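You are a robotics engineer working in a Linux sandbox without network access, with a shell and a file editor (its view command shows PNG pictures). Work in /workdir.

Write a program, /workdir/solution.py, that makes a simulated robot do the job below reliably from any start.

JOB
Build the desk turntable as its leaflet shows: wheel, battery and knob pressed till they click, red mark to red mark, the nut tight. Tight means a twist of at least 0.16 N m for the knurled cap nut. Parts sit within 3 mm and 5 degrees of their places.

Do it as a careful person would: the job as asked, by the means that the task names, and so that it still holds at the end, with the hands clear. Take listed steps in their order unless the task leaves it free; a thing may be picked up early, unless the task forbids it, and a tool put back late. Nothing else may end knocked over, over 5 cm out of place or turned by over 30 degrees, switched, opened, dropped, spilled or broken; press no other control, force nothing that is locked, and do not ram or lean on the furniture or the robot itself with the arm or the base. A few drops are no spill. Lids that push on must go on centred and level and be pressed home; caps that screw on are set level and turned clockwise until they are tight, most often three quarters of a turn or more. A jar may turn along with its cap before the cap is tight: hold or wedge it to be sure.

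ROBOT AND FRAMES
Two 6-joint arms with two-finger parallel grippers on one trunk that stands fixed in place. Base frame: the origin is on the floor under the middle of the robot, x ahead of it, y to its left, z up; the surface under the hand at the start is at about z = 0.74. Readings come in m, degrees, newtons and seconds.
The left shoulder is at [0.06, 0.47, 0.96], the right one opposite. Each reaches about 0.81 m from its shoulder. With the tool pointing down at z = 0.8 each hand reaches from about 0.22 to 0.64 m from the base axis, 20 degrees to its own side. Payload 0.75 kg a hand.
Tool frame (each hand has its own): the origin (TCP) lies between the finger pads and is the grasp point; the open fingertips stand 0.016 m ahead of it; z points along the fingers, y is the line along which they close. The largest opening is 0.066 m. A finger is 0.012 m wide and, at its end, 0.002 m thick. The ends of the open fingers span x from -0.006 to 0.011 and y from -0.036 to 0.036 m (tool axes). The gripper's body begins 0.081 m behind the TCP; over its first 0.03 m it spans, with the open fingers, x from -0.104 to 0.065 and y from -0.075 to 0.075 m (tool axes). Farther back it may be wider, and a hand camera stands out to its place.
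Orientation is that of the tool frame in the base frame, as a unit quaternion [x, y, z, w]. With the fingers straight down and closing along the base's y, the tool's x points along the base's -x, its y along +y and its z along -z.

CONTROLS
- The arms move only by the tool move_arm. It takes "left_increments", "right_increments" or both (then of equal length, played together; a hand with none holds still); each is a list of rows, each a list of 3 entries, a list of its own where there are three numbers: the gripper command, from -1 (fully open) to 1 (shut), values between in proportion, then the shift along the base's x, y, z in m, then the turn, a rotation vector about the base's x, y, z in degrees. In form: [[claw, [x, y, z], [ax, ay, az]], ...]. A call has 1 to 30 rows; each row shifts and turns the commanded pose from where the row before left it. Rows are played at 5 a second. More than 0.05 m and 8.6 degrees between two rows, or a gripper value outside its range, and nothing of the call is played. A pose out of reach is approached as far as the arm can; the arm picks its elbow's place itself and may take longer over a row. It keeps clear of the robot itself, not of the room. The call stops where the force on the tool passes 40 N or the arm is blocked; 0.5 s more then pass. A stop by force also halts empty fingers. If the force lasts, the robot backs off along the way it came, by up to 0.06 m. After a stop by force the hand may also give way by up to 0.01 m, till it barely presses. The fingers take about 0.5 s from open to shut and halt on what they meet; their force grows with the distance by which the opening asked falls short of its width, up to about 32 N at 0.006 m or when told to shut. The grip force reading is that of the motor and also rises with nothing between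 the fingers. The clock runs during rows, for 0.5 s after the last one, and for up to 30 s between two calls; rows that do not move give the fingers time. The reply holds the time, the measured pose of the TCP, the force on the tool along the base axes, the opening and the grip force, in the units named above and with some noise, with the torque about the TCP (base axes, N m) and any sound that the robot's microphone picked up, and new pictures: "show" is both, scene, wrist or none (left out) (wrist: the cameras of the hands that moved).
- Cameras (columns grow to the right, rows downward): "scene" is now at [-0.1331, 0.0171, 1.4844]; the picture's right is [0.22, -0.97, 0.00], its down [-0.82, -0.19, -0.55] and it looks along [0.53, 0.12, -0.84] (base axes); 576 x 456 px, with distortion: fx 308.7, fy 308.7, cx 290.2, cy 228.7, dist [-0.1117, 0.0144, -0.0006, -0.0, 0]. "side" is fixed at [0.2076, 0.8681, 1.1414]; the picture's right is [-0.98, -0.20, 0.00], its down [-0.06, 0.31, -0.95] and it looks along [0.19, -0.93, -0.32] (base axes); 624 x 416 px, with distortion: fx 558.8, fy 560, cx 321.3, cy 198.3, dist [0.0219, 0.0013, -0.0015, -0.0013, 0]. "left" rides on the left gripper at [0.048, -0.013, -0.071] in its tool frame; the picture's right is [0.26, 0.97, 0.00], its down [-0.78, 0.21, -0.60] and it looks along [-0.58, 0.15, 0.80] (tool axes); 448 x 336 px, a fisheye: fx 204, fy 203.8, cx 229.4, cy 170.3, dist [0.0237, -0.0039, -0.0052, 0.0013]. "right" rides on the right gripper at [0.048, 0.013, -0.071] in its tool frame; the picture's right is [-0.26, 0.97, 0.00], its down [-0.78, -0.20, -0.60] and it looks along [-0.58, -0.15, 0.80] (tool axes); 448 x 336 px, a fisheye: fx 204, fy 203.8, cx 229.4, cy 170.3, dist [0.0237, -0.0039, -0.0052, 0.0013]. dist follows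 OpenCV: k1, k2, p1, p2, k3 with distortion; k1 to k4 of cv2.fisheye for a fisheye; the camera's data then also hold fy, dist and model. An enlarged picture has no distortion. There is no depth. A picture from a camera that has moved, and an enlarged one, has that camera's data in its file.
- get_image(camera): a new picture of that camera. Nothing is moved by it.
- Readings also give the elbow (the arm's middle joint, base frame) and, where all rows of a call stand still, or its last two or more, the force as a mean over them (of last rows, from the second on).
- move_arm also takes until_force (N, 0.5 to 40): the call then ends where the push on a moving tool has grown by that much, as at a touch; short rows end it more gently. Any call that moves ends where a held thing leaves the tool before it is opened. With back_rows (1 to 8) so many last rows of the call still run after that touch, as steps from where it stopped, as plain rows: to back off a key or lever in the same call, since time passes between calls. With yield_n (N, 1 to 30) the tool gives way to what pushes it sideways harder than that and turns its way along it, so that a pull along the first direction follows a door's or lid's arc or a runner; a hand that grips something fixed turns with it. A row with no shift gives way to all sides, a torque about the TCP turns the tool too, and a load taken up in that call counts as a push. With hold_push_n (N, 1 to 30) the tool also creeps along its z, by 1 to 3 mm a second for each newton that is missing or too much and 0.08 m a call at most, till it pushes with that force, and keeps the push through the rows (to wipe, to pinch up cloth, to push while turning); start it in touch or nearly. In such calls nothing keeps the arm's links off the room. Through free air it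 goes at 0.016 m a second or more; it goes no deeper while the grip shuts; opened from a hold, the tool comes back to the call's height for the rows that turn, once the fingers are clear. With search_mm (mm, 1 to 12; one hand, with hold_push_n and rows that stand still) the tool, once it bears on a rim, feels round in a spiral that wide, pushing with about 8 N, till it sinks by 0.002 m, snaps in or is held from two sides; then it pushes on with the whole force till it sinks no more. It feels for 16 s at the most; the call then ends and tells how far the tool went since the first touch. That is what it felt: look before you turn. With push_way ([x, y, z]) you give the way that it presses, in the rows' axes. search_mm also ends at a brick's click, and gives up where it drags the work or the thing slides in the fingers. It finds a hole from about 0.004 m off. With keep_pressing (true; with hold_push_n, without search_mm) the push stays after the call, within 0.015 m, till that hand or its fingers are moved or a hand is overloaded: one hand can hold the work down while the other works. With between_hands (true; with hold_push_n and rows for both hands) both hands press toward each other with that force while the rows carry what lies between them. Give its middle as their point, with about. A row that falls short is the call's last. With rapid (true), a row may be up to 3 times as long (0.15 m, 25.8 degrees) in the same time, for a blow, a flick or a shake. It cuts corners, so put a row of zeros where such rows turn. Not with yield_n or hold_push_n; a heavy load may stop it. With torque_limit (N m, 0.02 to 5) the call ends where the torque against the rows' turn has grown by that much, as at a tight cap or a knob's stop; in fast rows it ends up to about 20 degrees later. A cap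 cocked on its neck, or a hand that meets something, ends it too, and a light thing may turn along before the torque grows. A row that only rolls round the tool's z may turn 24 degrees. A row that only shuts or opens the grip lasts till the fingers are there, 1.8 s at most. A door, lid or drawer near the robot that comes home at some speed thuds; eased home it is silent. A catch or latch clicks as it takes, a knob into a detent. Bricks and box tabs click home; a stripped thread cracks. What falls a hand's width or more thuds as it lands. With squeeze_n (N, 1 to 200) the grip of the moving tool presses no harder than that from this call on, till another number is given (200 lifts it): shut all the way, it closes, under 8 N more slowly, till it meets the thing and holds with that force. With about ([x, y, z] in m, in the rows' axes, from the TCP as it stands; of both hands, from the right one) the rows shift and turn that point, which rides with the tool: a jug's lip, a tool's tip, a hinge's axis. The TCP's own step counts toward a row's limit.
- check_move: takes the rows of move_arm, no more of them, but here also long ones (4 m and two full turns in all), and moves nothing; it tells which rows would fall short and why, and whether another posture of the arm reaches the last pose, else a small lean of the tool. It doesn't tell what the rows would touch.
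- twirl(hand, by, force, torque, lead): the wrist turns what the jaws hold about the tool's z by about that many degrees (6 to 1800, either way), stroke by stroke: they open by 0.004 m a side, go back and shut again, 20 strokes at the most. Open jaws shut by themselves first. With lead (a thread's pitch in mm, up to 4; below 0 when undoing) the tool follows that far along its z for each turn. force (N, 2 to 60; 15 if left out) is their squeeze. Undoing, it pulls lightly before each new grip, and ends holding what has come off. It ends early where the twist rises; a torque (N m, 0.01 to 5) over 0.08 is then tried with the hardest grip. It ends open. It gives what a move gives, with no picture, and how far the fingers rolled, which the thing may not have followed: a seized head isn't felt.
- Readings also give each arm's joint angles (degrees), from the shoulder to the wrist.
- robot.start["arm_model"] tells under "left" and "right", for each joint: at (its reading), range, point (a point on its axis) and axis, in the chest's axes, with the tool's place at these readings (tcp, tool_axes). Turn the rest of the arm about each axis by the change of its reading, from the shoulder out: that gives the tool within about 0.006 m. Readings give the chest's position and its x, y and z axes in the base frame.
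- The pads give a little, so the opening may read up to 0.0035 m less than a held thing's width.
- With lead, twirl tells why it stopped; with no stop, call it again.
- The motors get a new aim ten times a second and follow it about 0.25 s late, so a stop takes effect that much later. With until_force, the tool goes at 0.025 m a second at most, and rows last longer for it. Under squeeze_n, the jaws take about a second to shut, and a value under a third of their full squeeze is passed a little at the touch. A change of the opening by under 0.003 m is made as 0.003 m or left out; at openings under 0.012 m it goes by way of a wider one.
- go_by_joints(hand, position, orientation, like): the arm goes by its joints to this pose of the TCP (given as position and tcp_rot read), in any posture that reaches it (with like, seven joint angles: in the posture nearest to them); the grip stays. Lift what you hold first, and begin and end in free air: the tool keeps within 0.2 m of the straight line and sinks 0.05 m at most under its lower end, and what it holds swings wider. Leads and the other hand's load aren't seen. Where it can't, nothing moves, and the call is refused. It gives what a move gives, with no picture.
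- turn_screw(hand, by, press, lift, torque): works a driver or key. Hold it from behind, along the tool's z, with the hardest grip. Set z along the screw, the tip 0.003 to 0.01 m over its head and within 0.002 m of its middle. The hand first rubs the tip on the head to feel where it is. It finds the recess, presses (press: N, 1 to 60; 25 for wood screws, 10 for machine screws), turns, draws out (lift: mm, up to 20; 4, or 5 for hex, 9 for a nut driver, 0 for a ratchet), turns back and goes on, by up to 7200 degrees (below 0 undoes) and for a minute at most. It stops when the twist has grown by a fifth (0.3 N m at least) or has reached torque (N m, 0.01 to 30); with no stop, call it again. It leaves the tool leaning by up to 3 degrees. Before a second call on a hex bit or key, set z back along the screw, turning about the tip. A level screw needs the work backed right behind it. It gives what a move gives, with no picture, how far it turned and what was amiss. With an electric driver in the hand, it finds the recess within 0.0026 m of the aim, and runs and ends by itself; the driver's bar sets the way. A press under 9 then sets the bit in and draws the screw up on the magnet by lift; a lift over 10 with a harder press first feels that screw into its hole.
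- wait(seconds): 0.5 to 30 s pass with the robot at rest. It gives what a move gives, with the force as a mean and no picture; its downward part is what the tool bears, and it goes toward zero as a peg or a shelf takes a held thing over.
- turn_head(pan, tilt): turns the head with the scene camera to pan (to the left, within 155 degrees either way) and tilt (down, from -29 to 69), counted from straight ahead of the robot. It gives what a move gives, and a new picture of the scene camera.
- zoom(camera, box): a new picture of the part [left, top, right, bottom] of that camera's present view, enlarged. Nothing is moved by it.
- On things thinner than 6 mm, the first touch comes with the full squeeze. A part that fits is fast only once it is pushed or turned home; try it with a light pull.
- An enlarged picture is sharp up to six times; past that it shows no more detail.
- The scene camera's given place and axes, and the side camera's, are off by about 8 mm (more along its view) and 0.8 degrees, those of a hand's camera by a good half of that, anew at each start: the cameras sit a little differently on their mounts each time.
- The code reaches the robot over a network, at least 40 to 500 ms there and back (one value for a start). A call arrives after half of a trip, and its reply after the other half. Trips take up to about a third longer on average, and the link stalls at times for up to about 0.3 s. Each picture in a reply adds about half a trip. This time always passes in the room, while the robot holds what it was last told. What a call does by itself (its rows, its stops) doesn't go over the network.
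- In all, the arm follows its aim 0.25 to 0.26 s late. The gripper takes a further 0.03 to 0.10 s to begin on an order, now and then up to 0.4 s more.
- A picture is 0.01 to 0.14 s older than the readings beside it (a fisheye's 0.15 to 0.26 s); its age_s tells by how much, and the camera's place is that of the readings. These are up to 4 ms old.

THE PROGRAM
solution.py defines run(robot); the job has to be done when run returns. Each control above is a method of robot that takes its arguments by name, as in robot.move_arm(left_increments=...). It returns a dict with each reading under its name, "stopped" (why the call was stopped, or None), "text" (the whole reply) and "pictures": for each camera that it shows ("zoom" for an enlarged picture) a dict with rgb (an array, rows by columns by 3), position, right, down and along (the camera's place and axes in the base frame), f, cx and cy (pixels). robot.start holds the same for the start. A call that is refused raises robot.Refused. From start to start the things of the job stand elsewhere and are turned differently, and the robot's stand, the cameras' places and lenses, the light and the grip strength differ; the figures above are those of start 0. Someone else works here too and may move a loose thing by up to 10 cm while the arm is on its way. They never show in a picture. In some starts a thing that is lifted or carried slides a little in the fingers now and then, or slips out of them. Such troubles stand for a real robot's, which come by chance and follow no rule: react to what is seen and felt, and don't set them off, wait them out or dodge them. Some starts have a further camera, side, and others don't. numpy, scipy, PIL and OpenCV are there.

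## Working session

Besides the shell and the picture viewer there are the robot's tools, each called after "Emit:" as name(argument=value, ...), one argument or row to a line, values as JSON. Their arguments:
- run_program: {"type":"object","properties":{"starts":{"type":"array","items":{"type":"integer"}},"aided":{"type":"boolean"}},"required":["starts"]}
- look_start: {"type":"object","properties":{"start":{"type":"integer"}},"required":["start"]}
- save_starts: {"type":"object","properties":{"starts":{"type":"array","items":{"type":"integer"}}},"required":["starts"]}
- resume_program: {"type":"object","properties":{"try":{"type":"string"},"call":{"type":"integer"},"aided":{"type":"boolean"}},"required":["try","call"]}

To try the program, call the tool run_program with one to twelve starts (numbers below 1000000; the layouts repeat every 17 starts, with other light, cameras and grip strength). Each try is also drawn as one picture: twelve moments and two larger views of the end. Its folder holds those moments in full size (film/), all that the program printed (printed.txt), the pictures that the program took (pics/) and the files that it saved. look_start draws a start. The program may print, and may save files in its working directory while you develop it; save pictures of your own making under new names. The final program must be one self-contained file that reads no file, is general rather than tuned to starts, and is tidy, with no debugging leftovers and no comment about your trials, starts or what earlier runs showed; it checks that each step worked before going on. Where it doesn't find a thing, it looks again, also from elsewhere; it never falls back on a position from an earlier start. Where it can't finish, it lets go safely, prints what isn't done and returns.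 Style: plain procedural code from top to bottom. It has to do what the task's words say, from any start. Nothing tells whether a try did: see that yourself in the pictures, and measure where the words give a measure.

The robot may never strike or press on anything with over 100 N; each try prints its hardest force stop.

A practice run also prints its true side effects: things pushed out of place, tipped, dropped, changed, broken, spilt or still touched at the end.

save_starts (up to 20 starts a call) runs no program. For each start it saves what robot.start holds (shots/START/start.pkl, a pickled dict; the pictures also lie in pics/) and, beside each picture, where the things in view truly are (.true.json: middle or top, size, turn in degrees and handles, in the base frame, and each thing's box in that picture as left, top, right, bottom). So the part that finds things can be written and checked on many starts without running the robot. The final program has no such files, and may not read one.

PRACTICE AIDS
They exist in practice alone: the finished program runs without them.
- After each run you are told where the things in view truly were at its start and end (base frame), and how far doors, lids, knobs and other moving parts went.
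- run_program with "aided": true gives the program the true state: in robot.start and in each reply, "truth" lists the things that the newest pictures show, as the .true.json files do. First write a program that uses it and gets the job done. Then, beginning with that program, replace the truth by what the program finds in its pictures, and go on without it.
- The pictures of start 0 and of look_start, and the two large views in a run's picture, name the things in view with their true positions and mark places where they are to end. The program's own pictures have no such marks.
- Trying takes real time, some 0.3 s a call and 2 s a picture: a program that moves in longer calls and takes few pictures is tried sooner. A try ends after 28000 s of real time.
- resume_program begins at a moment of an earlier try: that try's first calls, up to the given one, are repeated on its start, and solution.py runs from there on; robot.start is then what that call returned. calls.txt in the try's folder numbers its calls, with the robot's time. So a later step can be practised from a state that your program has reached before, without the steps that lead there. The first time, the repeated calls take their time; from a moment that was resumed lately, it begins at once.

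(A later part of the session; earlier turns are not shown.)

```bash
cd /workdir && wc -l src/*.py dev/*.py && cat build.sh && cat src/1_geometry.py src/2_things.py
```

```text
   179 src/1_geometry.py
   118 src/2_things.py
   179 src/3_arms.py
   165 src/4_seeing.py
   304 src/5_finding.py
   219 src/6_planning.py
    72 src/7_calibrate.py
   409 src/8_handling.py
   100 src/9_run.py
    24 dev/data.py
   151 dev/harness.py
    41 dev/kin.py
  1745 dev/main.py
    34 dev/models.py
    14 dev/ortho.py
    42 dev/parfit.py
    38 dev/parts0.py
    15 dev/plot.py
    14 dev/show.py
     3 dev/stub.py
     7 dev/truth.py
   143 dev/vis.py
    28 dev/x0.py
    44 dev/x1.py
  4088 total
#!/bin/sh
cd /workdir; cat src/[1-9]*.py > dev/main.py; python3 -m py_compile dev/main.py
"""Builds the desk turntable.

Every part is found by fitting its outline to the pictures. The base is pulled into easy reach,
and the parts are fitted in the leaflet's order, each one checked before the next.
Lengths are in mm, angles in degrees, forces in N; a pose is a 4 x 4 matrix.
"""
import cv2
import numpy as np
from numpy.linalg import inv, norm
from scipy.optimize import least_squares
from scipy.spatial import ConvexHull
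from scipy.spatial.transform import Rotation

TABLE = 740.0
SIDE = {'left': 1, 'right': -1}
OTHER = {'left': 'right', 'right': 'left'}
UP = np.array([0.0, 0.0, 1.0])

ARMS = {}    # for each hand: its readings, its command, its calibration and what it holds
THINGS = {}  # the pose of each thing that lies on the table
WORLD = {}   # the work area, the head camera's data, and the part that went into each finished step


# ---------------------------------------------------------------- geometry

def unit(v):
    return v / (norm(v, axis=-1, keepdims=True) + 1e-12)


def shift(p):
    T = np.eye(4)
    T[:3, 3] = p
    return T


def turn(axis, angle):
    """A turn about axis 0, 1 or 2."""
    T = np.eye(4)
    i, j = (axis + 1) % 3, (axis + 2) % 3
    T[i, i] = T[j, j] = np.cos(np.radians(angle))
    T[j, i] = np.sin(np.radians(angle))
    T[i, j] = -T[j, i]
    return T


def pose(R, p):
    T = shift(p)
    T[:3, :3] = R
    return T


def apply(T, points):
    return np.asarray(points, float) @ T[:3, :3].T + T[:3, 3]


def raised(T, height):
    return shift(UP * height) @ T


def twisted(T, step, about):
    """T shifted by step[:3] and turned by step[3:] about a point."""
    R = Rotation.from_rotvec(step[3:], degrees=True).as_matrix()
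    return pose(R, about + step[:3] - R @ about) @ T


def offset(T, start, about=None):
    """The step by which twisted() takes start to T."""
    about = start[:3, 3] if about is None else about
    D = T @ inv(start)
    return np.r_[apply(D, about) - about, Rotation.from_matrix(D[:3, :3]).as_rotvec(degrees=True)]


def angle_between(a, b):
    return np.degrees(np.arccos(np.clip(unit(a) @ unit(b), -1, 1)))


def heading(v):
    return np.degrees(np.arctan2(v[1], v[0]))


def on_table(x, y, yaw=0):
    return shift([x, y, TABLE]) @ turn(2, yaw)


# ---------------------------------------------------------------- shapes
# A shape has edges (two ends and the normals of the two faces) and convex solids.

def circle(r, z, x=0, y=0, n=32):
    a = np.arange(n) * 2 * np.pi / n
    r = r / np.cos(np.pi / n) ** 0.67
    return np.c_[x + r * np.cos(a), y + r * np.sin(a), np.full(n, z)]


def rectangle(width, length, z, x=0, y=0, r=0, n=6):
    corners = [(1, 1), (-1, 1), (-1, -1), (1, -1)]
    return np.array([[x + sx * (width / 2 - r) + r * np.cos(a), y + sy * (length / 2 - r) + r * np.sin(a), z]
                     for k, (sx, sy) in enumerate(corners)
                     for a in (k + np.linspace(0, 1, n if r else 1)) * np.pi / 2])


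def solid(points):
    """The convex hull of the points, without edges."""
    points = np.array(points, float)
    planes = np.unique(ConvexHull(points).equations.round(4), axis=0)
    middle = (points.min(0) + points.max(0)) / 2
    body = planes[:, :3], -planes[:, 3], middle, norm(points - middle, axis=1).max()
    return {'edges': np.zeros((0, 4, 3)), 'solids': [body]}


def loft(*rings):
    """The convex body through rings of equally many points."""
    v = np.array(rings, float)
    w = np.roll(v, -1, 1)
    side = unit(np.cross(w[1:] - v[:-1], v[1:] - w[:-1]))
    cap = np.tile(UP, (1, v.shape[1], 1))
    face = np.concatenate([-cap, side, cap])
    edges = np.concatenate([np.stack([v, w, face[:-1], face[1:]], 2).reshape(-1, 4, 3),
                            np.stack([v[:-1], v[1:], side, np.roll(side, 1, 1)], 2).reshape(-1, 4, 3)])
    return {'edges': edges, 'solids': solid(v.reshape(-1, 3))['solids']}


def lathe(*profile, x=0, y=0, n=32):
    return loft(*[circle(r, z, x, y, n) for r, z in profile])


def block(width, length, bottom, top, x=0, y=0, r=0):
    return loft(rectangle(width, length, bottom, x, y, r), rectangle(width, length, top, x, y, r))


def mark(ring, normal=UP, closed=True):
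    """A line drawn on a face."""
    v = np.array(ring, float)
    n = np.tile(unit(np.array(normal, float)), (len(v), 1))
    edges = np.stack([v, np.roll(v, -1, 0), n, 0 * n], 1)
    return {'edges': edges if closed else edges[:-1], 'solids': []}


def moved(shape, T):
    R = T[:3, :3]
    edges = shape['edges'] @ R.T
    edges[:, :2] += T[:3, 3]
    return {'edges': edges,
            'solids': [(n @ R.T, d + n @ R.T @ T[:3, 3], apply(T, c), r) for n, d, c, r in shape['solids']]}


def join(*shapes):
    return {'edges': np.concatenate([np.zeros((0, 4, 3))] + [s['edges'] for s in shapes]),
            'solids': [body for s in shapes for body in s['solids']]}


def inside(points, solids, grow):
    """Which of the points lie in one of the solids, grown by a margin."""
    result = np.zeros(len(points), bool)
    for normals, distances, _, _ in solids:
        result |= (points @ normals.T < distances + grow).all(1)
    return result


def hidden(points, eye, solids, grow):
    """Which of the points have one of the solids, grown by a margin, between them and the eye."""
    result = np.zeros(len(points), bool)
    if not solids or not len(points):
        return result
    ray = eye - points
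    way = unit(ray)
    to_solid = np.array([body[2] for body in solids])[:, None] - points
    along = np.maximum((to_solid * way).sum(2), 0)
    reach = np.array([body[3] for body in solids])[:, None] + 1.5 * max(grow, 0)
    near = (to_solid ** 2).sum(2) - along ** 2 < reach ** 2
    for i in np.nonzero(near.any(1))[0]:
        normals, distances = solids[i][:2]
        k = np.nonzero(near[i] & ~result)[0]
        rate = ray[k] @ normals.T
        t = (distances + grow - points[k] @ normals.T) / np.where(np.abs(rate) < 1e-9, 1e-9, rate)
        enters = np.where(rate <= -1e-9, t, 0).max(1, initial=0)
        result[k] = enters < np.where(rate > -1e-9, t, 1).min(1, initial=1)
    return result


# ---------------------------------------------------------------- the kit
# Each part's own frame has z up as it is fitted and its origin under its middle;
# a roller's has z along the axle and its origin in the middle.

SPINDLE = np.array([-45.0, 0.0, 0.0])
FORKS = [shift(SPINDLE) @ turn(2, a) @ shift([50, 0, 0]) for a in (180, 60, -60)]


def fork_shape(floor):
    pieces = []
    for x in (-9.3, 9.3):
        pieces.append(block(5, 15.7, floor, floor + 11.7, x))
        pieces += [loft(rectangle(5, 5.5, floor + 11.7, x, side * 5.1), rectangle(5, 2.9, floor + 21, x, side * 6.6))
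                   for side in (-1, 1)]
    return join(*pieces)


def pin_shape(x, y, top):
    return lathe((2.9, 14), (2.9, top - 0.8), (2.1, top), x=x, y=y, n=16)


SHAPES = {
    'base': join(
        block(250, 150, 0, 14, r=12.2),
        lathe((5, 14), (5, 70.3), (4.3, 71), x=-45, n=20), lathe((4, 71), (4, 79.8), (2.8, 81), x=-45, n=20),
        mark(rectangle(28.6, 28.6, 14.01, 40.3)), mark(rectangle(22.6, 50.5, 14.01, 100, 25)),
        mark(rectangle(22, 6.3, 14.1, 100, 56.6)),
        pin_shape(50, 33, 28), pin_shape(50, -33, 28), pin_shape(100, -48, 26),
        *[moved(fork_shape(14), T) for T in FORKS]),
    'holder': join(
        block(60, 180, 0, 12, r=6),
        *[moved(fork_shape(11), shift([0, y, 0]) @ turn(2, 90)) for y in (-60, 0, 60)]),
    'roller': join(
        lathe((10.5, -6), (12, -4.5), (12, 4.5), (10.5, 6)), lathe((3, -12.7), (3, 12.7), n=16)),
    'motor': join(
        loft(rectangle(26, 26, 0, r=2), rectangle(28, 28, 1, r=3), rectangle(28, 28, 6.5, r=3)),
        block(27.9, 27.9, 6.5, 23.5, r=3),
        loft(rectangle(28, 28, 23.5, r=3), rectangle(28, 28, 29.4, r=3), rectangle(26.8, 26.8, 30, r=2.4)),
        lathe((2.45, 30), (2.45, 39.4), (1.85, 40), n=16)),
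    'bearing': join(
        lathe((13, 0), (13, 26.5), (12.5, 27)), mark(circle(6.2, 27.01)), mark(circle(6.2, -0.01), -UP)),
    'wheel': join(
        lathe((13.5, 0), (15, 1.5), (15, 12.5), (13.5, 14)), mark(circle(9, 14.01))),
    'platter': join(
        lathe((70, 0), (70, 8), n=48), lathe((18, 8), (18, 30)), mark(circle(5.4, 30.01))),
    'nut': lathe((14, 0), (14, 14.5), (12.5, 16)),
    'guard': join(
        block(36, 82, 41.5, 44, r=8), block(12, 40, 44, 56, r=3.2), block(3, 64, 0, 41.5, x=16.3),
        lathe((8, 0), (8, 41.5), y=33, n=20), lathe((8, 0), (8, 41.5), y=-33, n=20)),
    'knob': lathe((11, 0), (11, 18.5), (9.5, 20)),
    'battery': join(
        loft(rectangle(20, 48, 0, r=0.3, n=2), rectangle(22, 50, 1, r=1, n=2),
             rectangle(22, 50, 29, r=1, n=2), rectangle(20, 48, 30, r=0.3, n=2)),
        mark(rectangle(19, 8.2, 30.05, y=19))),
}

MIDDLES = {kind: (shape['edges'][:, 0].min(0) + shape['edges'][:, 0].max(0)) / 2 for kind, shape in SHAPES.items()}
SIZES = {kind: norm(shape['edges'][:, 0] - MIDDLES[kind], axis=1).max() for kind, shape in SHAPES.items()}

NAMES = ['base', 'platter', 'holder', 'guard', 'battery', 'wheel', 'knob', 'bearing', 'motor',
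         'roller 1', 'roller 2', 'roller 3', 'nut']

# Colour against the mat (logarithms of red / green, blue / green and brightness), and its spread.
TONES = {
    'base': ((0.09, -0.02, -0.3), (0.04, 0.04, 0.25)),
    'holder': ((0.09, -0.02, -0.3), (0.04, 0.04, 0.25)),
    'platter': ((0.12, -0.04, -1.25), (0.15, 0.15, 0.45)),
    'guard': ((0.3, -1.35, -0.45), (0.15, 0.45, 0.45)),
    'battery': ((-0.55, 0.5, -0.5), (0.35, 0.2, 0.5)),
    'wheel': ((1.0, -0.6, -0.6), (0.4, 0.45, 0.5)),
    'knob': ((-0.6, -0.53, -0.55), (0.25, 0.15, 0.5)),
    'bearing': ((0.25, -1.4, -0.75), (0.12, 0.5, 0.45)),
    'motor': ((0.05, 0.0, -1.4), (0.2, 0.2, 0.5)),
    'roller': ((0.13, -0.14, 0.15), (0.05, 0.05, 0.25)),
    'nut': ((0.095, -0.05, -0.02), (0.035, 0.04, 0.3)),
}

# The ways a thing may lie, the usual ones first, and the turn after which it looks the same again (0: round).
UPRIGHT, ON_SIDE, UPSIDE_DOWN = np.eye(4), turn(1, 90), turn(1, 180)
RESTS = {
    'base': [(UPRIGHT, 360)],
    'holder': [(UPRIGHT, 180)],
    'platter': [(UPRIGHT, 0)],
    'guard': [(UPRIGHT, 360)],
    'battery': [(ON_SIDE, 180), (UPRIGHT, 180), (turn(0, 90), 180)],
    'wheel': [(UPRIGHT, 0), (UPSIDE_DOWN, 0), (ON_SIDE, 360)],
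    'knob': [(UPRIGHT, 0), (UPSIDE_DOWN, 0), (ON_SIDE, 360)],
    'bearing': [(UPRIGHT, 0), (ON_SIDE, 180)],
    'motor': [(UPRIGHT, 90), (ON_SIDE, 360)],
    'roller': [(ON_SIDE, 180), (turn(1, 43), 360), (UPRIGHT, 0)],
    'nut': [(UPRIGHT, 0), (UPSIDE_DOWN, 0), (ON_SIDE, 360)],
}

# The leaflet's steps: the part and its seat in the base's frame.
STEPS = [('roller', T @ shift([0, 0, 29.5]) @ turn(1, 90)) for T in FORKS] + [
    ('motor', shift([40.3, 0, 7.5])),
    ('bearing', shift(SPINDLE + 14.3 * UP)),
    ('wheel', shift([40.3, 0, 38.5])),
    ('platter', shift(SPINDLE + 41.3 * UP)),
    ('nut', shift(SPINDLE + 71.5 * UP)),
    ('guard', shift([50, 0, 14])),
    ('knob', shift([100, -48, 14])),
    ('battery', shift([100, 25, 6])),
]

# One finger in the tool's frame, the hand being shut: its outline in the hand's camera, and its body.
FINGER = join(
    mark([[-16.66, 3.91, -25], [-2.5, 0.07, 16], [7.76, 0.15, 17.4], [14.3, 16.3, -16.5]], (0.6, 0, -0.8), closed=False),
    solid([[-2.5, 0, 16], [7.8, 0, 17.4], [7.8, 1, 17.4], [-2.5, 1, 16],
           [-20, 5, -35], [22, 5, -35], [-14, 25, -35], [18, 25, -35]]),
    solid([[-20, 5, -33], [21, 5, -29], [-14, 25, -33], [19, 24, -27], [26, 5, -36], [26, 24, -35], [28, 5, -45],
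           [28, 26, -45], [-24, 6, -45], [-24, 26, -45], [22, 7, -81], [22, 26, -81], [-20, 7, -81], [-20, 26, -81]]))


def fingers_shape(opening):
    return join(*[moved(FINGER, pose(np.diag([1, side, 1]), [0, side * opening / 2, 0])) for side in (1, -1)])
```

```bash
cd /workdir && cat src/3_arms.py
```

```text
# ---------------------------------------------------------------- arms
# Joints: waist, shoulder, elbow, forearm roll, wrist pitch, tool roll.

UPPER_ARM, ELBOW_BEND = np.hypot(60, 300), heading([300, 60])
FOREARM, HAND = 300.0, 199.7
WIDEST = 66.0
CRUISE = 165.0                                       # the height over the table at which the hands travel
STIFFNESS = np.array([43, 265, 227, 78, 37, 10.4])   # N m / rad
PARKED = np.array([-5.0, -20, 115, 0, 85, 0])
FLANGE = shift([0.6, 0, 0])                          # the fingers' frame in that of the readings


def shoulder(hand):
    return np.array([60.0, 470.0 * SIDE[hand], 960.0])


def chain(hand, q):
    """The tool's pose, and the place and the axis of each joint."""
    s = -SIDE[hand]
    waist = shift(shoulder(hand)) @ turn(2, s * q[0])
    elbow = waist @ turn(1, q[1]) @ shift([60, 0, 300]) @ turn(1, q[2] - 90)
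    wrist = elbow @ shift([FOREARM, 0, 0]) @ turn(0, s * q[3])
    tool = wrist @ turn(1, q[4]) @ turn(0, s * q[5]) @ shift([HAND, 0, 0]) @ turn(1, 90)
    places = np.array([T[:3, 3] for T in (waist, waist, elbow, wrist, wrist, wrist)])
    axes = np.array([s * UP, waist[:3, 1], waist[:3, 1], s * wrist[:3, 0], wrist[:3, 1], s * tool[:3, 2]])
    return tool, places, axes


def forward(hand, q):
    return chain(hand, q)[0]


def inverse(hand, T, longest=UPPER_ARM + FOREARM - 0.01):
    """The joint angles that give a tool pose, or a stack of poses; out of reach, those of the stretched arm."""
    s = -SIDE[hand]
    x, y, z = (T[..., :3, 3] - HAND * T[..., :3, 2] - shoulder(hand)).T
    span = np.clip(np.sqrt(x * x + y * y + z * z), 50, longest)
    lean = np.arccos((UPPER_ARM ** 2 + span ** 2 - FOREARM ** 2) / (2 * UPPER_ARM * span))
    bend = np.arccos((span ** 2 - UPPER_ARM ** 2 - FOREARM ** 2) / (2 * UPPER_ARM * FOREARM))
    waist, upper = np.arctan2(y, x), np.arctan2(np.hypot(x, y), z) - lean
    forearm = Rotation.from_euler('ZY', np.stack([waist, upper + bend - np.pi / 2], -1))
    W = (forearm.inv().as_matrix() @ T[..., :3, :3]).T
    q = [s * waist, upper, bend, s * np.arctan2(W[2, 1], -W[2, 2]), np.arccos(np.clip(W[2, 0], -1, 1)),
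         s * np.arctan2(W[1, 0], -W[0, 0])]
    return np.degrees(q).T + [0, -ELBOW_BEND, ELBOW_BEND, 0, 0, 0]


def joints_for(hand, T):
    """The joint readings at which the fingers truly have the pose T."""
    return inverse(hand, T @ inv(FLANGE), 600) - ARMS[hand]['zero']


def reading_error(hand):
    """What takes the pose that is read to the true one, in the arm's present posture."""
    arm = ARMS[hand]
    return forward(hand, arm['joints'] + arm['zero']) @ inv(forward(hand, arm['joints']))


def tool_pose(hand):
    return reading_error(hand) @ ARMS[hand]['read'] @ FLANGE


def note(reply):
    """Takes over the readings of a reply, and counts the clicks heard."""
    WORLD['clicks'] += any(sound in str(reply.get('heard')) for sound in ('snap', 'click'))
    for hand, arm in ARMS.items():
        R = Rotation.from_quat(reply[hand + '_tcp_rot']).as_matrix()
        arm['read'] = pose(R, 1000 * np.array(reply[hand + '_position']))
        arm['joints'] = inverse(hand, arm['read'])
        arm['opening'] = 1000 * reply[hand + '_gripper_width']
    return reply


def command_for(hand, q, way, push=(0, 0, 0)):
    """The pose to ask for so that the joints, moving the given way, come to rest at q and push with a force."""
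    tool, places, axes = chain(hand, q)
    reach = norm((places[3] - places[0])[:2]) / 1000
    sag = np.array([0.1, 0.05 - 2.95 * reach, -0.12, 0, -0.2, 0.14])
    friction = np.array([0.11, 0.38 + 1.5 * reach, 0.43, 0.15, 0.25, 0.15])
    torque = np.cross(axes, tool[:3, 3] - places) @ push / 1000
    return forward(hand, q + sag + friction * way + np.degrees(torque / STIFFNESS) + ARMS[hand]['trim'])


def play(robot, hand, commands, still=2):
    """Sends the hand through the commanded poses. Tells whether it was not stopped on the way."""
    arm = ARMS[hand]
    rows = []
    for command in commands:
        step = offset(command, arm['command'])
        count = int(max(norm(step[:3]) / 48, norm(step[3:]) / 8.4)) + 1
        rows += [[arm['claw'], (step[:3] / count / 1000).tolist(), (step[3:] / count).tolist()]] * count
        arm['command'] = command
    rows += [[arm['claw'], [0, 0, 0], [0, 0, 0]]] * still
    for first in range(0, len(rows), 30):
        if note(robot.move_arm(**{hand + '_increments': rows[first:first + 30]}))['stopped']:
            arm['command'] = arm['read']
            return False
    return True


def line(hand, start, end, pace):
    """The joint readings along a straight line, pace mm apart."""
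    step = offset(end, start)
    count = int(max(norm(step[:3]) / pace, norm(step[3:]) / 6)) + 1
    return [joints_for(hand, twisted(start, step * k / count, start[:3, 3])) for k in range(1, count + 1)]


def follow(robot, hand, path, push=(0, 0, 0), still=2):
    """Moves the joints along a path, first taking up their friction."""
    path = np.array([ARMS[hand]['joints'], *path])
    ahead = np.arange(len(path))
    ways = np.clip((path[np.minimum(ahead + 2, len(path) - 1)] - path[np.maximum(ahead - 2, 0)]) / 0.15, -1, 1)
    return play(robot, hand, [command_for(hand, q, way, push) for q, way in zip(path, ways)], still)


def glide(robot, hand, target, pace=12, push=(0, 0, 0), still=2):
    return follow(robot, hand, line(hand, tool_pose(hand), target, pace), push, still)


def settle(robot, hand, target, within=0.7, tries=4):
    """Brings the fingers to the target through free air, learning what the arm lacks of its command."""
    arm = ARMS[hand]
    for _ in range(tries):
        error = offset(tool_pose(hand), target)
        if norm(error[:2]) < within and abs(error[2]) < 1.5 * within and norm(error[3:]) < 1.5:
            return
        glide(robot, hand, target)
        arm['trim'] = np.clip(arm['trim'] + 0.5 * (joints_for(hand, target) - arm['joints']), -2, 2)


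def aloft(T):
    return raised(T, max(TABLE + CRUISE - T[2, 3], 0))


def travel(robot, hand, target):
    """Goes straight up, over everything on the table, and straight down to the target."""
    here = tool_pose(hand)
    start, end = joints_for(hand, aloft(here)), joints_for(hand, aloft(target))
    count = int(np.max(np.abs(end - start) / [4, 5, 6, 7, 7, 7])) + 2
    over = [joints_for(hand, aloft(forward(hand, q + ARMS[hand]['zero']) @ FLANGE)) for q in np.linspace(start, end, count)]
    return follow(robot, hand, line(hand, here, aloft(here), 30) + over + line(hand, aloft(target), target, 25), still=3)


def claw_for(opening):
    return 1 - 2 * min(opening, WIDEST) / WIDEST


def set_jaws(robot, hand, opening, rows=3):
    ARMS[hand]['claw'] = claw_for(opening)
    return play(robot, hand, [], rows)


def roll(robot, hand, angle, pace, **limits):
    """Rolls the tool clockwise about its own axis, and rests. Returns the reply."""
    arm = ARMS[hand]
    count = int(abs(angle) / pace) + 1
    rows = [[arm['claw'], [0, 0, 0], (arm['command'][:3, 2] * angle / count).tolist()]] * count
    rows += [[arm['claw'], [0, 0, 0], [0, 0, 0]]] * 2
    reply = note(robot.move_arm(**{hand + '_increments': rows}, **limits))
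    arm['command'] = arm['read'] if reply['stopped'] else arm['command'] @ turn(2, angle)
    return reply


def jump(robot, hand, q):
    """Goes by the joints, high in free air; afterwards the command is known exactly."""
    T = forward(hand, q)
    try:
        note(robot.go_by_joints(hand=hand, position=(T[:3, 3] / 1000).tolist(), like=np.insert(q, 2, 0).tolist(),
                                orientation=Rotation.from_matrix(T[:3, :3]).as_quat().tolist()))
        ARMS[hand].update(command=T, trim=np.zeros(6))
    except robot.Refused:
        travel(robot, hand, T)


def park(robot, hand):
    """Takes the hand out of the head camera's way."""
    if np.abs(ARMS[hand]['joints'] - PARKED).max() > 5 and glide(robot, hand, aloft(tool_pose(hand)), pace=25, still=0):
        jump(robot, hand, PARKED)
```

```bash
cd /workdir && cat src/4_seeing.py src/5_finding.py
```

```text
# ---------------------------------------------------------------- pictures

RIM = 60   # pixels round the edge maps


def camera_pose(picture):
    u, _, v = np.linalg.svd(np.c_[picture['right'], picture['down'], picture['along']])
    return pose(u @ v, 1000 * np.array(picture['position']))


def zoom(robot, camera, box):
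    """An enlarged picture, with the camera's corrected pose and what of the robot hides things in it."""
    picture = robot.zoom(camera=camera, box=[int(edge) for edge in box])['pictures']['zoom']
    view = {'image': cv2.GaussianBlur(picture['rgb'].astype('f4'), (0, 0), 0.8), 'f': picture['f'],
            'centre': np.array([picture['cx'], picture['cy']]) - 0.5, 'given': camera_pose(picture),
            'source': camera, 'blinds': []}
    if camera == 'scene':
        view['camera'] = view['given'] @ WORLD['head fix']
    else:
        arm = ARMS[camera]
        view['camera'] = reading_error(camera) @ view['given'] @ arm['eye fix']
        view['tool'] = view['camera'] @ inv(arm['eye'])
        view['blinds'] = moved(fingers_shape(arm['opening']), view['tool'])['solids']
    return view


def look(robot, camera, point, radius):
    """An enlarged picture of what lies within radius of the point."""
    if camera == 'scene':
        lens, place = WORLD['lens'], camera_pose(WORLD['lens']) @ WORLD['head fix']
    else:
        lens, place = ARMS[camera]['lens'], tool_pose(camera) @ ARMS[camera]['eye']
    p = apply(inv(place), point)
    rim = np.clip((p[:2] + radius * np.array([[-1, 0], [0, -1], [1, 0], [0, 1]])) / max(p[2], 20), -1.3, 1.3)
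    r = norm(rim, axis=1, keepdims=True) + 1e-9
    rim *= np.arctan(r) / r if lens['model'] == 'fisheye' else 1 + lens['dist'][0] * r ** 2 + lens['dist'][1] * r ** 4
    edges = (rim * lens['f'] + [lens['cx'], lens['cy']])[[0, 1, 2, 3], [0, 1, 0, 1]]
    height, width = lens['rgb'].shape[:2]
    return zoom(robot, camera, np.clip(edges, [0, 0, 40, 40], [width - 40, height - 40, width, height]))


def project(view, points):
    p = (points - view['camera'][:3, 3]) @ view['camera'][:3, :3]
    return view['f'] * p[..., :2] / np.maximum(p[..., 2:], 1e-3) + view['centre']


def in_picture(view, pixels, margin=3):
    height, width = view['image'].shape[:2]
    return ((pixels > margin) & (pixels < [width - 1 - margin, height - 1 - margin])).all(-1)


def sample(view, pixels):
    pixels = pixels.astype('f4')
    return cv2.remap(view['image'], pixels[..., 0], pixels[..., 1], cv2.INTER_LINEAR, borderMode=cv2.BORDER_REPLICATE)


def outline(shape, X, view, blinds=(), spacing=4):
    """Points along the edges that show of the shape at pose X: in its own frame, as pixels, and their normals."""
    eye = apply(inv(X), view['camera'][:3, 3])
    a, b, n1, n2 = shape['edges'].transpose(1, 0, 2)
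    sight = eye - (a + b) / 2
    way = unit(sight)
    face1, face2 = (n1 * way).sum(1), (n2 * way).sum(1)
    crease = (face1 > 0) & ((n1 * n2).sum(1) < 0.9)
    shows = np.where(n2.any(1), ((face1 > 0) != (face2 > 0)) | crease, face1 > 0.12)
    length = shows * norm(np.cross(b - a, way), axis=1) * view['f'] / norm(sight, axis=1) / spacing
    ends = np.cumsum(length)
    at = np.arange(0.5, ends[-1])
    k = np.searchsorted(ends, at)
    own = b[k] - ((ends[k] - at) / length[k])[:, None] * (b[k] - a[k])
    points = apply(X, own)
    pixels = project(view, points)
    seen = in_picture(view, pixels)
    seen[seen] = ~hidden(own[seen], eye, shape['solids'], -0.12)
    seen[seen] = ~hidden(points[seen], view['camera'][:3, 3], view['blinds'] + list(blinds), 0.5)
    along = unit(project(view, points + 0.1 * unit(b[k] - a[k]) @ X[:3, :3].T) - pixels)[seen]
    return own[seen], pixels[seen], np.c_[-along[:, 1], along[:, 0]]


def edges_across(view, pixels, normals, reach):
    """The four strongest edges along each normal: how far off they are, and how strong."""
    steps = np.arange(-reach - 2, reach + 3)
    line = pixels[:, None] + steps[:, None] * normals[:, None]
    along = np.c_[normals[:, 1], -normals[:, 0]][:, None]
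    profile = sum(sample(view, line + t * along) for t in (-3, -1.5, 0, 1.5, 3)) / 5
    slope = norm(profile[:, 2:] - profile[:, :-2], axis=2) / 3.5
    before, here, after = slope[:, :-2], slope[:, 1:-1], slope[:, 2:]
    strength = np.where((here > before) & (here >= after) & (here > 1.6), here, 0)
    place = steps[2:-2] + 0.5 * (before - after) / np.minimum(before - 2 * here + after, -1e-6)
    best = np.argsort(-strength, 1)[:, :4]
    strength = np.take_along_axis(strength, best, 1)
    return np.where(strength > 0.12 * strength[:, :1], np.take_along_axis(place, best, 1), 1e3), strength


def fit(shape, X, views, freedom, blinds=(), reaches=(8, 4, 3), expected=None, spacing=4):
    """Moves the shape from pose X onto the edges in the views. It keeps near the expected pose, by freedom
    (mm and degrees on each axis). Returns the pose and the share of its outline that lies on edges."""
    expected = X if expected is None else expected
    middle = shape['edges'][:, 0].mean(0)
    stiffness = np.diag(1 / np.array(freedom, float) ** 2)
    for reach in reaches:
        found = [(view, *outline(view.get('shape', shape), X, view, blinds, spacing)) for view in views]
        found = [(view, own, pixels, normals, *edges_across(view, pixels, normals, reach))
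                 for view, own, pixels, normals in found if len(own) > 5]
        if not found:
            return X, 0.0
        for scale in np.geomspace(reach / 2, max(0.6, reach / 6), 5):
            about = apply(X, middle)
            A, b, misses = stiffness.copy(), -stiffness @ offset(X, expected, apply(expected, middle)), []
            for view, own, pixels, normals, place, strength in found:
                points, camera = apply(X, own), view['camera']
                miss = place - ((project(view, points) - pixels) * normals).sum(1)[:, None]
                weight = np.minimum(strength / 6, 1) / (1 + (miss / scale) ** 2) ** 2
                best = np.arange(len(own)), weight.argmax(1)
                p = (points - camera[:3, 3]) @ camera[:3, :3]
                slope = np.c_[normals, -(normals * p[:, :2]).sum(1) / p[:, 2]] * view['f'] / p[:, 2:] @ camera[:3, :3].T
                J = np.c_[slope, np.radians(np.cross(points - about, slope))]
                A += J.T @ (J * weight[best][:, None])
                b += J.T @ (weight[best] * miss[best])
                misses.append(miss[best])
            X = twisted(X, np.linalg.solve(A, b), about)
    return X, float(np.exp(-np.concatenate(misses) ** 2 / 2).mean())


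def best_of(trials):
    """Of poses that come each with a score, the one with the highest."""
    return max(trials, key=lambda trial: trial[1])


def edge_maps(view, shrink):
    """How clearly an edge runs in each of twelve directions at each pixel of the shrunken picture."""
    if shrink not in view:
        image = cv2.resize(view['image'], None, fx=1 / shrink, fy=1 / shrink, interpolation=cv2.INTER_AREA)
        gx, gy = cv2.Sobel(image, cv2.CV_32F, 1, 0) / 8, cv2.Sobel(image, cv2.CV_32F, 0, 1) / 8
        xx, xy, yy = (gx * gx).mean(2), (gx * gy).mean(2), (gy * gy).mean(2)
        direction, strength = np.arctan2(2 * xy, xx - yy), np.sqrt(xx + yy)
        maps = [cv2.GaussianBlur(strength / (strength + 4) * np.maximum(np.cos(direction - k * np.pi / 6), 0) ** 2,
                                 (0, 0), 0.9) for k in range(12)]
        view[shrink] = np.array([np.pad(m - 0.7 * cv2.blur(m, (9, 9)), RIM) for m in maps])
    return view[shrink]


def slide(shape, X, view, radius, blinds=(), shrink=2, level=True):
    """Slides the outline over the picture, up to radius mm. Returns the best match and the pose there,
    which keeps its height if level is set and its distance if not."""
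    own, pixels, normals = outline(shape, X, view, blinds, 2 * shrink)
    if len(own) < 8:
        return 0.0, X
    camera, middle = view['camera'], apply(X, own.mean(0))
    pixel = shrink * apply(inv(camera), middle)[2] / view['f']
    span = min(int(radius / pixel) + 1, RIM - 1)
    maps = edge_maps(view, shrink)
    directions = np.round(np.arctan2(normals[:, 1], normals[:, 0]) * 12 / np.pi).astype(int) % 12
    score = np.zeros((2 * span + 1, 2 * span + 1), 'f4')
    for k, (x, y) in zip(directions, np.round((pixels + 0.5) / shrink - 0.5).astype(int) + RIM - span):
        score += maps[k, y:y + 2 * span + 1, x:x + 2 * span + 1]
    _, best, _, where = cv2.minMaxLoc(score)
    step = camera[:3, :2] @ (np.array(where) - span) * pixel
    if level:
        ray = middle + step - camera[:3, 3]
        step -= ray * step[2] / ray[2]
    return best / len(own), shift(step) @ X


# ---------------------------------------------------------------- finding things

CELL = 2.0
PALE = ('roller', 'nut')
GAZES = [(0, 50), (6, 46), (-6, 54)]
GROUND = np.dstack(np.meshgrid(np.arange(140, 800, CELL), np.arange(-520, 520, CELL), [TABLE], indexing='ij'))


def overview(robot):
    """The whole work place in one view, made of two enlarged pictures."""
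    view, other = [look(robot, 'scene', [400, y, TABLE], 245) for y in (215, -215)]
    height, width = view['image'].shape[:2]
    scale = view['f'] / other['f']
    corner = view['centre'] - scale * other['centre']
    image = cv2.warpAffine(other['image'], np.c_[scale * np.eye(2), corner], (int(corner[0] + scale * width), height),
                           flags=cv2.INTER_CUBIC, borderMode=cv2.BORDER_REPLICATE)
    seam = np.s_[:, width - 8:width - 3]
    gain = float(np.median((view['image'][seam] + 1) / (image[seam] + 1)))
    image *= max(gain, 1)
    image[:, :width - 3] = view['image'][:, :width - 3] / min(gain, 1)
    view['image'] = image
    view['mat'] = mat_colour(view, GROUND[60:240, 130:390])
    return view


def log_colours(rgb):
    logs = np.log(np.maximum(rgb, 0) + 8)
    return np.stack([logs[..., 0] - logs[..., 1], logs[..., 2] - logs[..., 1], logs.mean(-1)], -1)


def mat_colour(view, points):
    """The usual colour at these points of the table; its hue is taken from pixels that are not overexposed."""
    points = points.reshape(-1, 3)[::7]
    points = points[in_picture(view, project(view, points))]
    points = points[~hidden(points, view['camera'][:3, 3], view['blinds'], 5)]
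    if len(points) < 10:
        return np.zeros(3)
    rgb = sample(view, project(view, points)[None])[0]
    colours = log_colours(rgb)
    off = norm(colours[:, :2] - np.median(colours[:, :2], 0), axis=1)
    usual = off <= max(0.06, np.percentile(off, 20))
    unclipped = usual & (rgb.max(1) <= max(246, np.percentile(rgb[usual].max(1), 10)))
    return np.r_[np.median(colours[unclipped, :2], 0), np.median(colours[usual, 2])]


def tones(view, rgb):
    """Colours of the view against that of its mat, and whether all channels, or any, are overexposed."""
    if 'mat' not in view:
        view['mat'] = mat_colour(view, GROUND[WORLD['bare'] > 0])
    return np.concatenate([log_colours(rgb) - view['mat'], np.stack([rgb.min(-1), rgb.max(-1)], -1) > 240], -1)


def likeness(kind, colours):
    tone, spread = TONES[kind]
    match = np.exp(-(((colours[..., :3] - tone) / spread) ** 2).sum(-1) / 2)
    return np.maximum(match, colours[..., 3] * (kind in PALE)).astype('f4')


def is_mat(colours):
    glare = np.clip(colours[..., 2], 0, 0.06) + 0.04 * colours[..., 4]
    return (np.abs(colours[..., 0]) < 0.05) & (np.abs(colours[..., 1] + glare) < 0.05 + glare) & (colours[..., 2] > -0.6)


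def silhouette(shape, X, view):
    """The pixels that the shape covers in the view."""
    mask = np.zeros(view['image'].shape[:2], 'u1')
    cv2.fillConvexPoly(mask, cv2.convexHull(project(view, apply(X, shape['edges'][:, 0])).round().astype('i4')), 1)
    return mask


def chart_table(view):
    """Maps the bare mat, the work area that it spans up to the line of tape, and the leaflet that stands at its back."""
    pixels = project(view, GROUND)
    colours = tones(view, sample(view, pixels))
    bare = cv2.morphologyEx((is_mat(colours) & in_picture(view, pixels)).astype('u1'), cv2.MORPH_OPEN, np.ones((3, 3)))
    tape = cv2.HoughLines((1 - bare) & np.roll(bare, 9, 1) & np.roll(bare, -9, 1), 1, np.radians(0.5), 80)
    for distance, slant in [] if tape is None else tape[0]:
        rows, columns = np.indices(bare.shape)
        bare[np.abs(columns * np.cos(slant) + rows * np.sin(slant) - distance) < 2] = 0
    labels = cv2.connectedComponents(bare, connectivity=4)[1]
    middle = labels[60:240, 180:340]
    cells = np.argwhere(labels == np.bincount(middle[middle > 0]).argmax())
    area = cv2.fillConvexPoly(np.zeros_like(bare), cv2.convexHull(cells[:, ::-1].astype('i4')), 1)
    paper = (likeness('roller', colours) > 0.1) & (GROUND[..., 0] > 560) & (cv2.dilate(area, np.ones((121, 1))) > 0)
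    paper = cv2.morphologyEx(paper.astype('u1'), cv2.MORPH_CLOSE, np.ones((1, 5)))
    count, labels, stats, _ = cv2.connectedComponentsWithStats(paper)
    cells = np.argwhere(np.isin(labels, [k for k in range(1, count) if stats[k, cv2.CC_STAT_WIDTH] * CELL > 120]))
    WORLD.update(leaflet=[], area=area, around=cv2.dilate(area, np.ones((1, 101))))
    if len(cells):
        hull = cv2.convexHull(cells[:, ::-1].astype('i4'))[:, 0]
        foot = GROUND[hull[:, 1], hull[:, 0]]
        WORLD['leaflet'] = solid(np.r_[foot, foot + [120, 0, 250]])['solids']
        for scope in ('area', 'around'):
            cv2.fillConvexPoly(WORLD[scope], hull, 0)
    WORLD['bare'] = bare & area


def kind_of(name):
    return name.split()[0]


def middle_of(kind, X):
    return apply(X, MIDDLES[kind])


def corners(kind, X):
    return apply(X, SHAPES[kind]['edges'][:, 0])


def resting(kind, rest, yaw, x, y, floor=TABLE):
    """The pose of a thing that lies in that way with its middle over x, y."""
    R = turn(2, yaw) @ rest @ shift(-MIDDLES[kind])
    return shift([x, y, floor - corners(kind, R)[:, 2].min()]) @ R


def floor_under(point):
    """The height of the table, the base's plate or the holder's at this point."""
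    for kind, half, height in (('base', (125, 75), 14), ('holder', (30, 90), 12)):
        if kind in THINGS and (np.abs(apply(inv(THINGS[kind]), point)[:2]) < half).all():
            return TABLE + height
    return TABLE


def fitted_shapes():
    return [moved(SHAPES[STEPS[step][0]], THINGS['base'] @ STEPS[step][1]) for step in WORLD['done'] if 'base' in THINGS]


def shape_of(kind):
    """A thing's shape; the base's has the parts that are fitted to it."""
    if kind != 'base':
        return SHAPES[kind]
    return join(SHAPES['base'], *[moved(SHAPES[STEPS[step][0]], STEPS[step][1]) for step in WORLD['done']])


def recognise(kind, view, point, radius, blinds=(), freedom=(6, 6, 1, 1, 1, 10)):
    """The resting pose of the thing that best fits the view within radius of the point, and how well it fits."""
    shape, eye = shape_of(kind), view['camera'][:3, 3]
    span = SIZES[kind] * view['f'] / norm(point - eye)
    shrink = int(np.clip(span / 12, 1, 5))
    trials = []
    for rank, (rest, period) in enumerate(RESTS[kind]):
        if rest is UPSIDE_DOWN and view['source'] == 'scene':
            continue
        found = []
        for yaw in np.arange(0, period or 1, 5 if SIZES[kind] > 60 else 15):
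            floors = {TABLE} if SIZES[kind] > 90 else {TABLE, floor_under(point + unit(eye - point) * 10), floor_under(point)}
            for floor in floors:
                height = middle_of(kind, resting(kind, rest, yaw, 0, 0, floor))[2]
                x, y, _ = point + (eye - point) * (height - point[2]) / (eye - point)[2]
                found.append(slide(shape, resting(kind, rest, yaw, x, y, floor), view, radius, blinds, shrink))
        for _, X in sorted(found, key=lambda trial: -trial[0])[:4]:
            X, quality = fit(shape, X, [view], freedom, blinds, (3 * shrink + 2, 2 * shrink + 1, 3), spacing=min(shrink + 1, 4))
            trials.append((quality - 0.03 * rank, X))
    quality, X = max(trials, key=lambda trial: trial[0])
    return X, quality


def colour_match(kind, X, view):
    """How well the thing's colour fills its place in the view and ends there, from 0 to 1."""
    inside = silhouette(SHAPES[kind], X, view)
    if not inside.any():
        return 0.0
    reach = 2 * int(np.sqrt(inside.sum()) / 12) + 5
    ring = cv2.dilate(inside, np.ones((reach, reach))) - cv2.dilate(inside, np.ones((3, 3)))
    within, around = [(likeness(kind, tones(view, view['image'][mask > 0])) > 0.15).mean() for mask in (inside, ring)]
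    return min(within / (0.2 if kind in ('motor', 'base') else 0.55), 1) * (1 - around)


def candidates(kind, view, scope, plates):
    """The places in the scope that have most of the thing's colour, other things left out but for the plates named."""
    taken = [moved(SHAPES[kind_of(name)], X) for name, X in THINGS.items() if name not in plates]
    free = np.ones(view['image'].shape[:2], 'u1')
    for shape in taken + fitted_shapes():
        free &= 1 - silhouette(shape, np.eye(4), view)
    height = np.clip(MIDDLES[kind][2], 12, 14 if SIZES[kind] > 60 else 35)
    pixels = project(view, GROUND + height * UP)
    free = cv2.remap(cv2.erode(free, np.ones((5, 5))), *pixels.astype('f4').transpose(2, 0, 1), cv2.INTER_NEAREST)
    score = likeness(kind, tones(view, sample(view, pixels))) * free * in_picture(view, pixels) * scope
    score = cv2.GaussianBlur(score, (0, 0), SIZES[kind] / CELL / 3)
    peaks = np.argwhere((score >= cv2.dilate(score, np.ones((9, 9)))) & (score > 0.04))
    peaks = peaks[np.argsort(-score[tuple(peaks.T)])[:2 if SIZES[kind] > 40 else 6]]
    return [GROUND[i, j] + height * UP for i, j in peaks]


def read_label(X, view):
    """Turns the battery's pose so that its red mark is where the view shows it, or else out of sight.
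    Also tells whether the view has shown the mark."""
    spots = np.array([[[x, y, 30] for x in (-5, 0, 5) for y in (17, 19, 21)]])
    trials = []
    for k, flip in enumerate((np.eye(4), turn(2, 180), turn(1, 180), turn(0, 180))):
        Y = X @ shift(MIDDLES['battery']) @ flip @ shift(-MIDDLES['battery'])
        points = apply(Y, spots)
        facing = unit(view['camera'][:3, 3] - points[0, 4]) @ Y[:3, 2]
        rgb = sample(view, project(view, points))[0]
        red = np.mean(rgb[:, 0] > 1.15 * rgb[:, 1:].max(1) + 5)
        trials.append((1 + red if red > 0.3 and facing > 0 else -max(facing - 0.15, 0) - 0.01 * k, Y))
    score, X = max(trials, key=lambda trial: trial[0])
    return X, score > 1


def cell_of(points):
    """The row and the column of GROUND under each point."""
    cells = np.round((points[..., :2] - GROUND[0, 0, :2]) / CELL).astype(int)
    return tuple(np.moveaxis(np.clip(cells, 0, np.array(GROUND.shape[:2]) - 1), -1, 0))


def plausible(kind, X):
    """Whether the thing could lie there without being in the room of another."""
    others = obstacles()
    middles = np.array([body[2] for body in others]).reshape(-1, 3)
    return (not inside(middles, moved(SHAPES[kind], X)['solids'], -4).any()
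            and inside(corners(kind, X), others, -4).mean() < 0.1)


def search(robot, name, view, scope):
    """Looks for a thing on the mat and on the plates, and closely at the likeliest places.
    A place where a hand has looked for it in vain comes last."""
    kind = kind_of(name)
    trials = []
    for point in np.unique(candidates(kind, view, scope, ()) + candidates(kind, view, scope, ('base', 'holder')), axis=0):
        X, quality = recognise(kind, view, point, 0.6 * SIZES[kind])
        score = quality * colour_match(kind, X, view)
        if score > 0.2 and scope[cell_of(middle_of(kind, X))] and plausible(kind, X):
            trials.append((score - sum(norm(X[:3, 3] - place) < 15 for place in WORLD['in vain'].get(kind, [])), X))
    for _, X in sorted(trials, key=lambda trial: -trial[0]):
        middle = middle_of(kind, X)
        close = look(robot, view['source'], middle, max(SIZES[kind], 100))
        X, quality = recognise(kind, close, middle, 8, obstacles())
        rivals = [recognise(other, close, middle, 8, obstacles())[1] for other in PALE if kind in PALE and other != kind]
        if quality * colour_match(kind, X, close) > 0.35 and plausible(kind, X) and quality > max(rivals, default=0):
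            THINGS[name] = read_label(X, close)[0] if kind == 'battery' else X
            return


def obstacles(but=None):
    """The solids of all things but the one named, the fitted parts among them."""
    lying = [moved(SHAPES[kind_of(name)], X) for name, X in THINGS.items() if name != but]
    return join(*lying, *fitted_shapes())['solids']


def still_there(name, view):
    kind, X = kind_of(name), THINGS[name]
    Y, quality = fit(shape_of(kind), X, [view], (4, 4, 0.5, 0.5, 0.5, 3), obstacles(but=name), (5, 3), spacing=3)
    moved_by = norm(corners(kind, Y) - corners(kind, X), axis=1).max()
    return quality > 0.55 and moved_by < 5 and colour_match(kind, Y, view) > 0.4


def missing():
    """The things that are neither known to lie somewhere, nor in a hand, nor fitted."""
    known = [*THINGS, *WORLD['done'].values(), *[arm['part'] for arm in ARMS.values()]]
    return [name for name in NAMES if name not in known]


def survey(robot):
    """Parks the arms and brings the places of the things up to date.
    A thing that shows nowhere may be hidden, so it keeps its place until a hand has looked there."""
    for hand in SIDE:
        park(robot, hand)
    view = overview(robot)
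    chart_table(view)
    doubtful = {name: THINGS[name] for name in THINGS if not still_there(name, view)}
    for name in doubtful:
        del THINGS[name]
    for name in missing():
        search(robot, name, view, cv2.erode(WORLD['area'] | np.roll(WORLD['area'], -15, 1), np.ones((5, 5))))
        if name in doubtful and name not in THINGS and plausible(kind_of(name), doubtful[name]):
            THINGS[name] = doubtful[name]


def shift_gaze(robot):
    """Turns the head to its next way of looking at the table."""
    pan, tilt = GAZES[WORLD['gazes'] % len(GAZES)]
    WORLD['gazes'] += 1
    WORLD['lens'] = robot.turn_head(pan=pan, tilt=tilt)['pictures']['scene']


def pointing(azimuth, tilt=0):
    """The tool pointing down, leaning out by tilt toward the azimuth, its camera looking that way."""
    return turn(2, azimuth) @ turn(1, 180 - tilt)


def lean(hand, point):
    """The tilt with which the hand easily reaches the point."""
    return np.clip((norm((point - shoulder(hand))[:2]) - 510) / 3, 0, 40)


def viewpoint(hand, point, swing, tilt, distance):
    """The tool pose whose camera looks at the point from that far."""
    T = pointing(heading(point - shoulder(hand)) + swing, tilt)
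    return shift(point - apply(T @ ARMS[hand]['eye'], [0, 0, distance])) @ T


def look_around(robot, kinds):
    """Passes the hands' cameras over the table, and beyond the work area, until things of these kinds are found."""
    for hand, side in SIDE.items():
        for x, y in ((340, 230), (340, 20), (560, 20), (560, 230)):
            if any(kind_of(name) in kinds for name in missing()):
                point = np.array([x, side * y, TABLE])
                travel(robot, hand, viewpoint(hand, point, 0, lean(hand, point) / 3, 300))
                view = look(robot, hand, point, 190)
                for name in missing():
                    search(robot, name, view, WORLD['around'])
        park(robot, hand)
```

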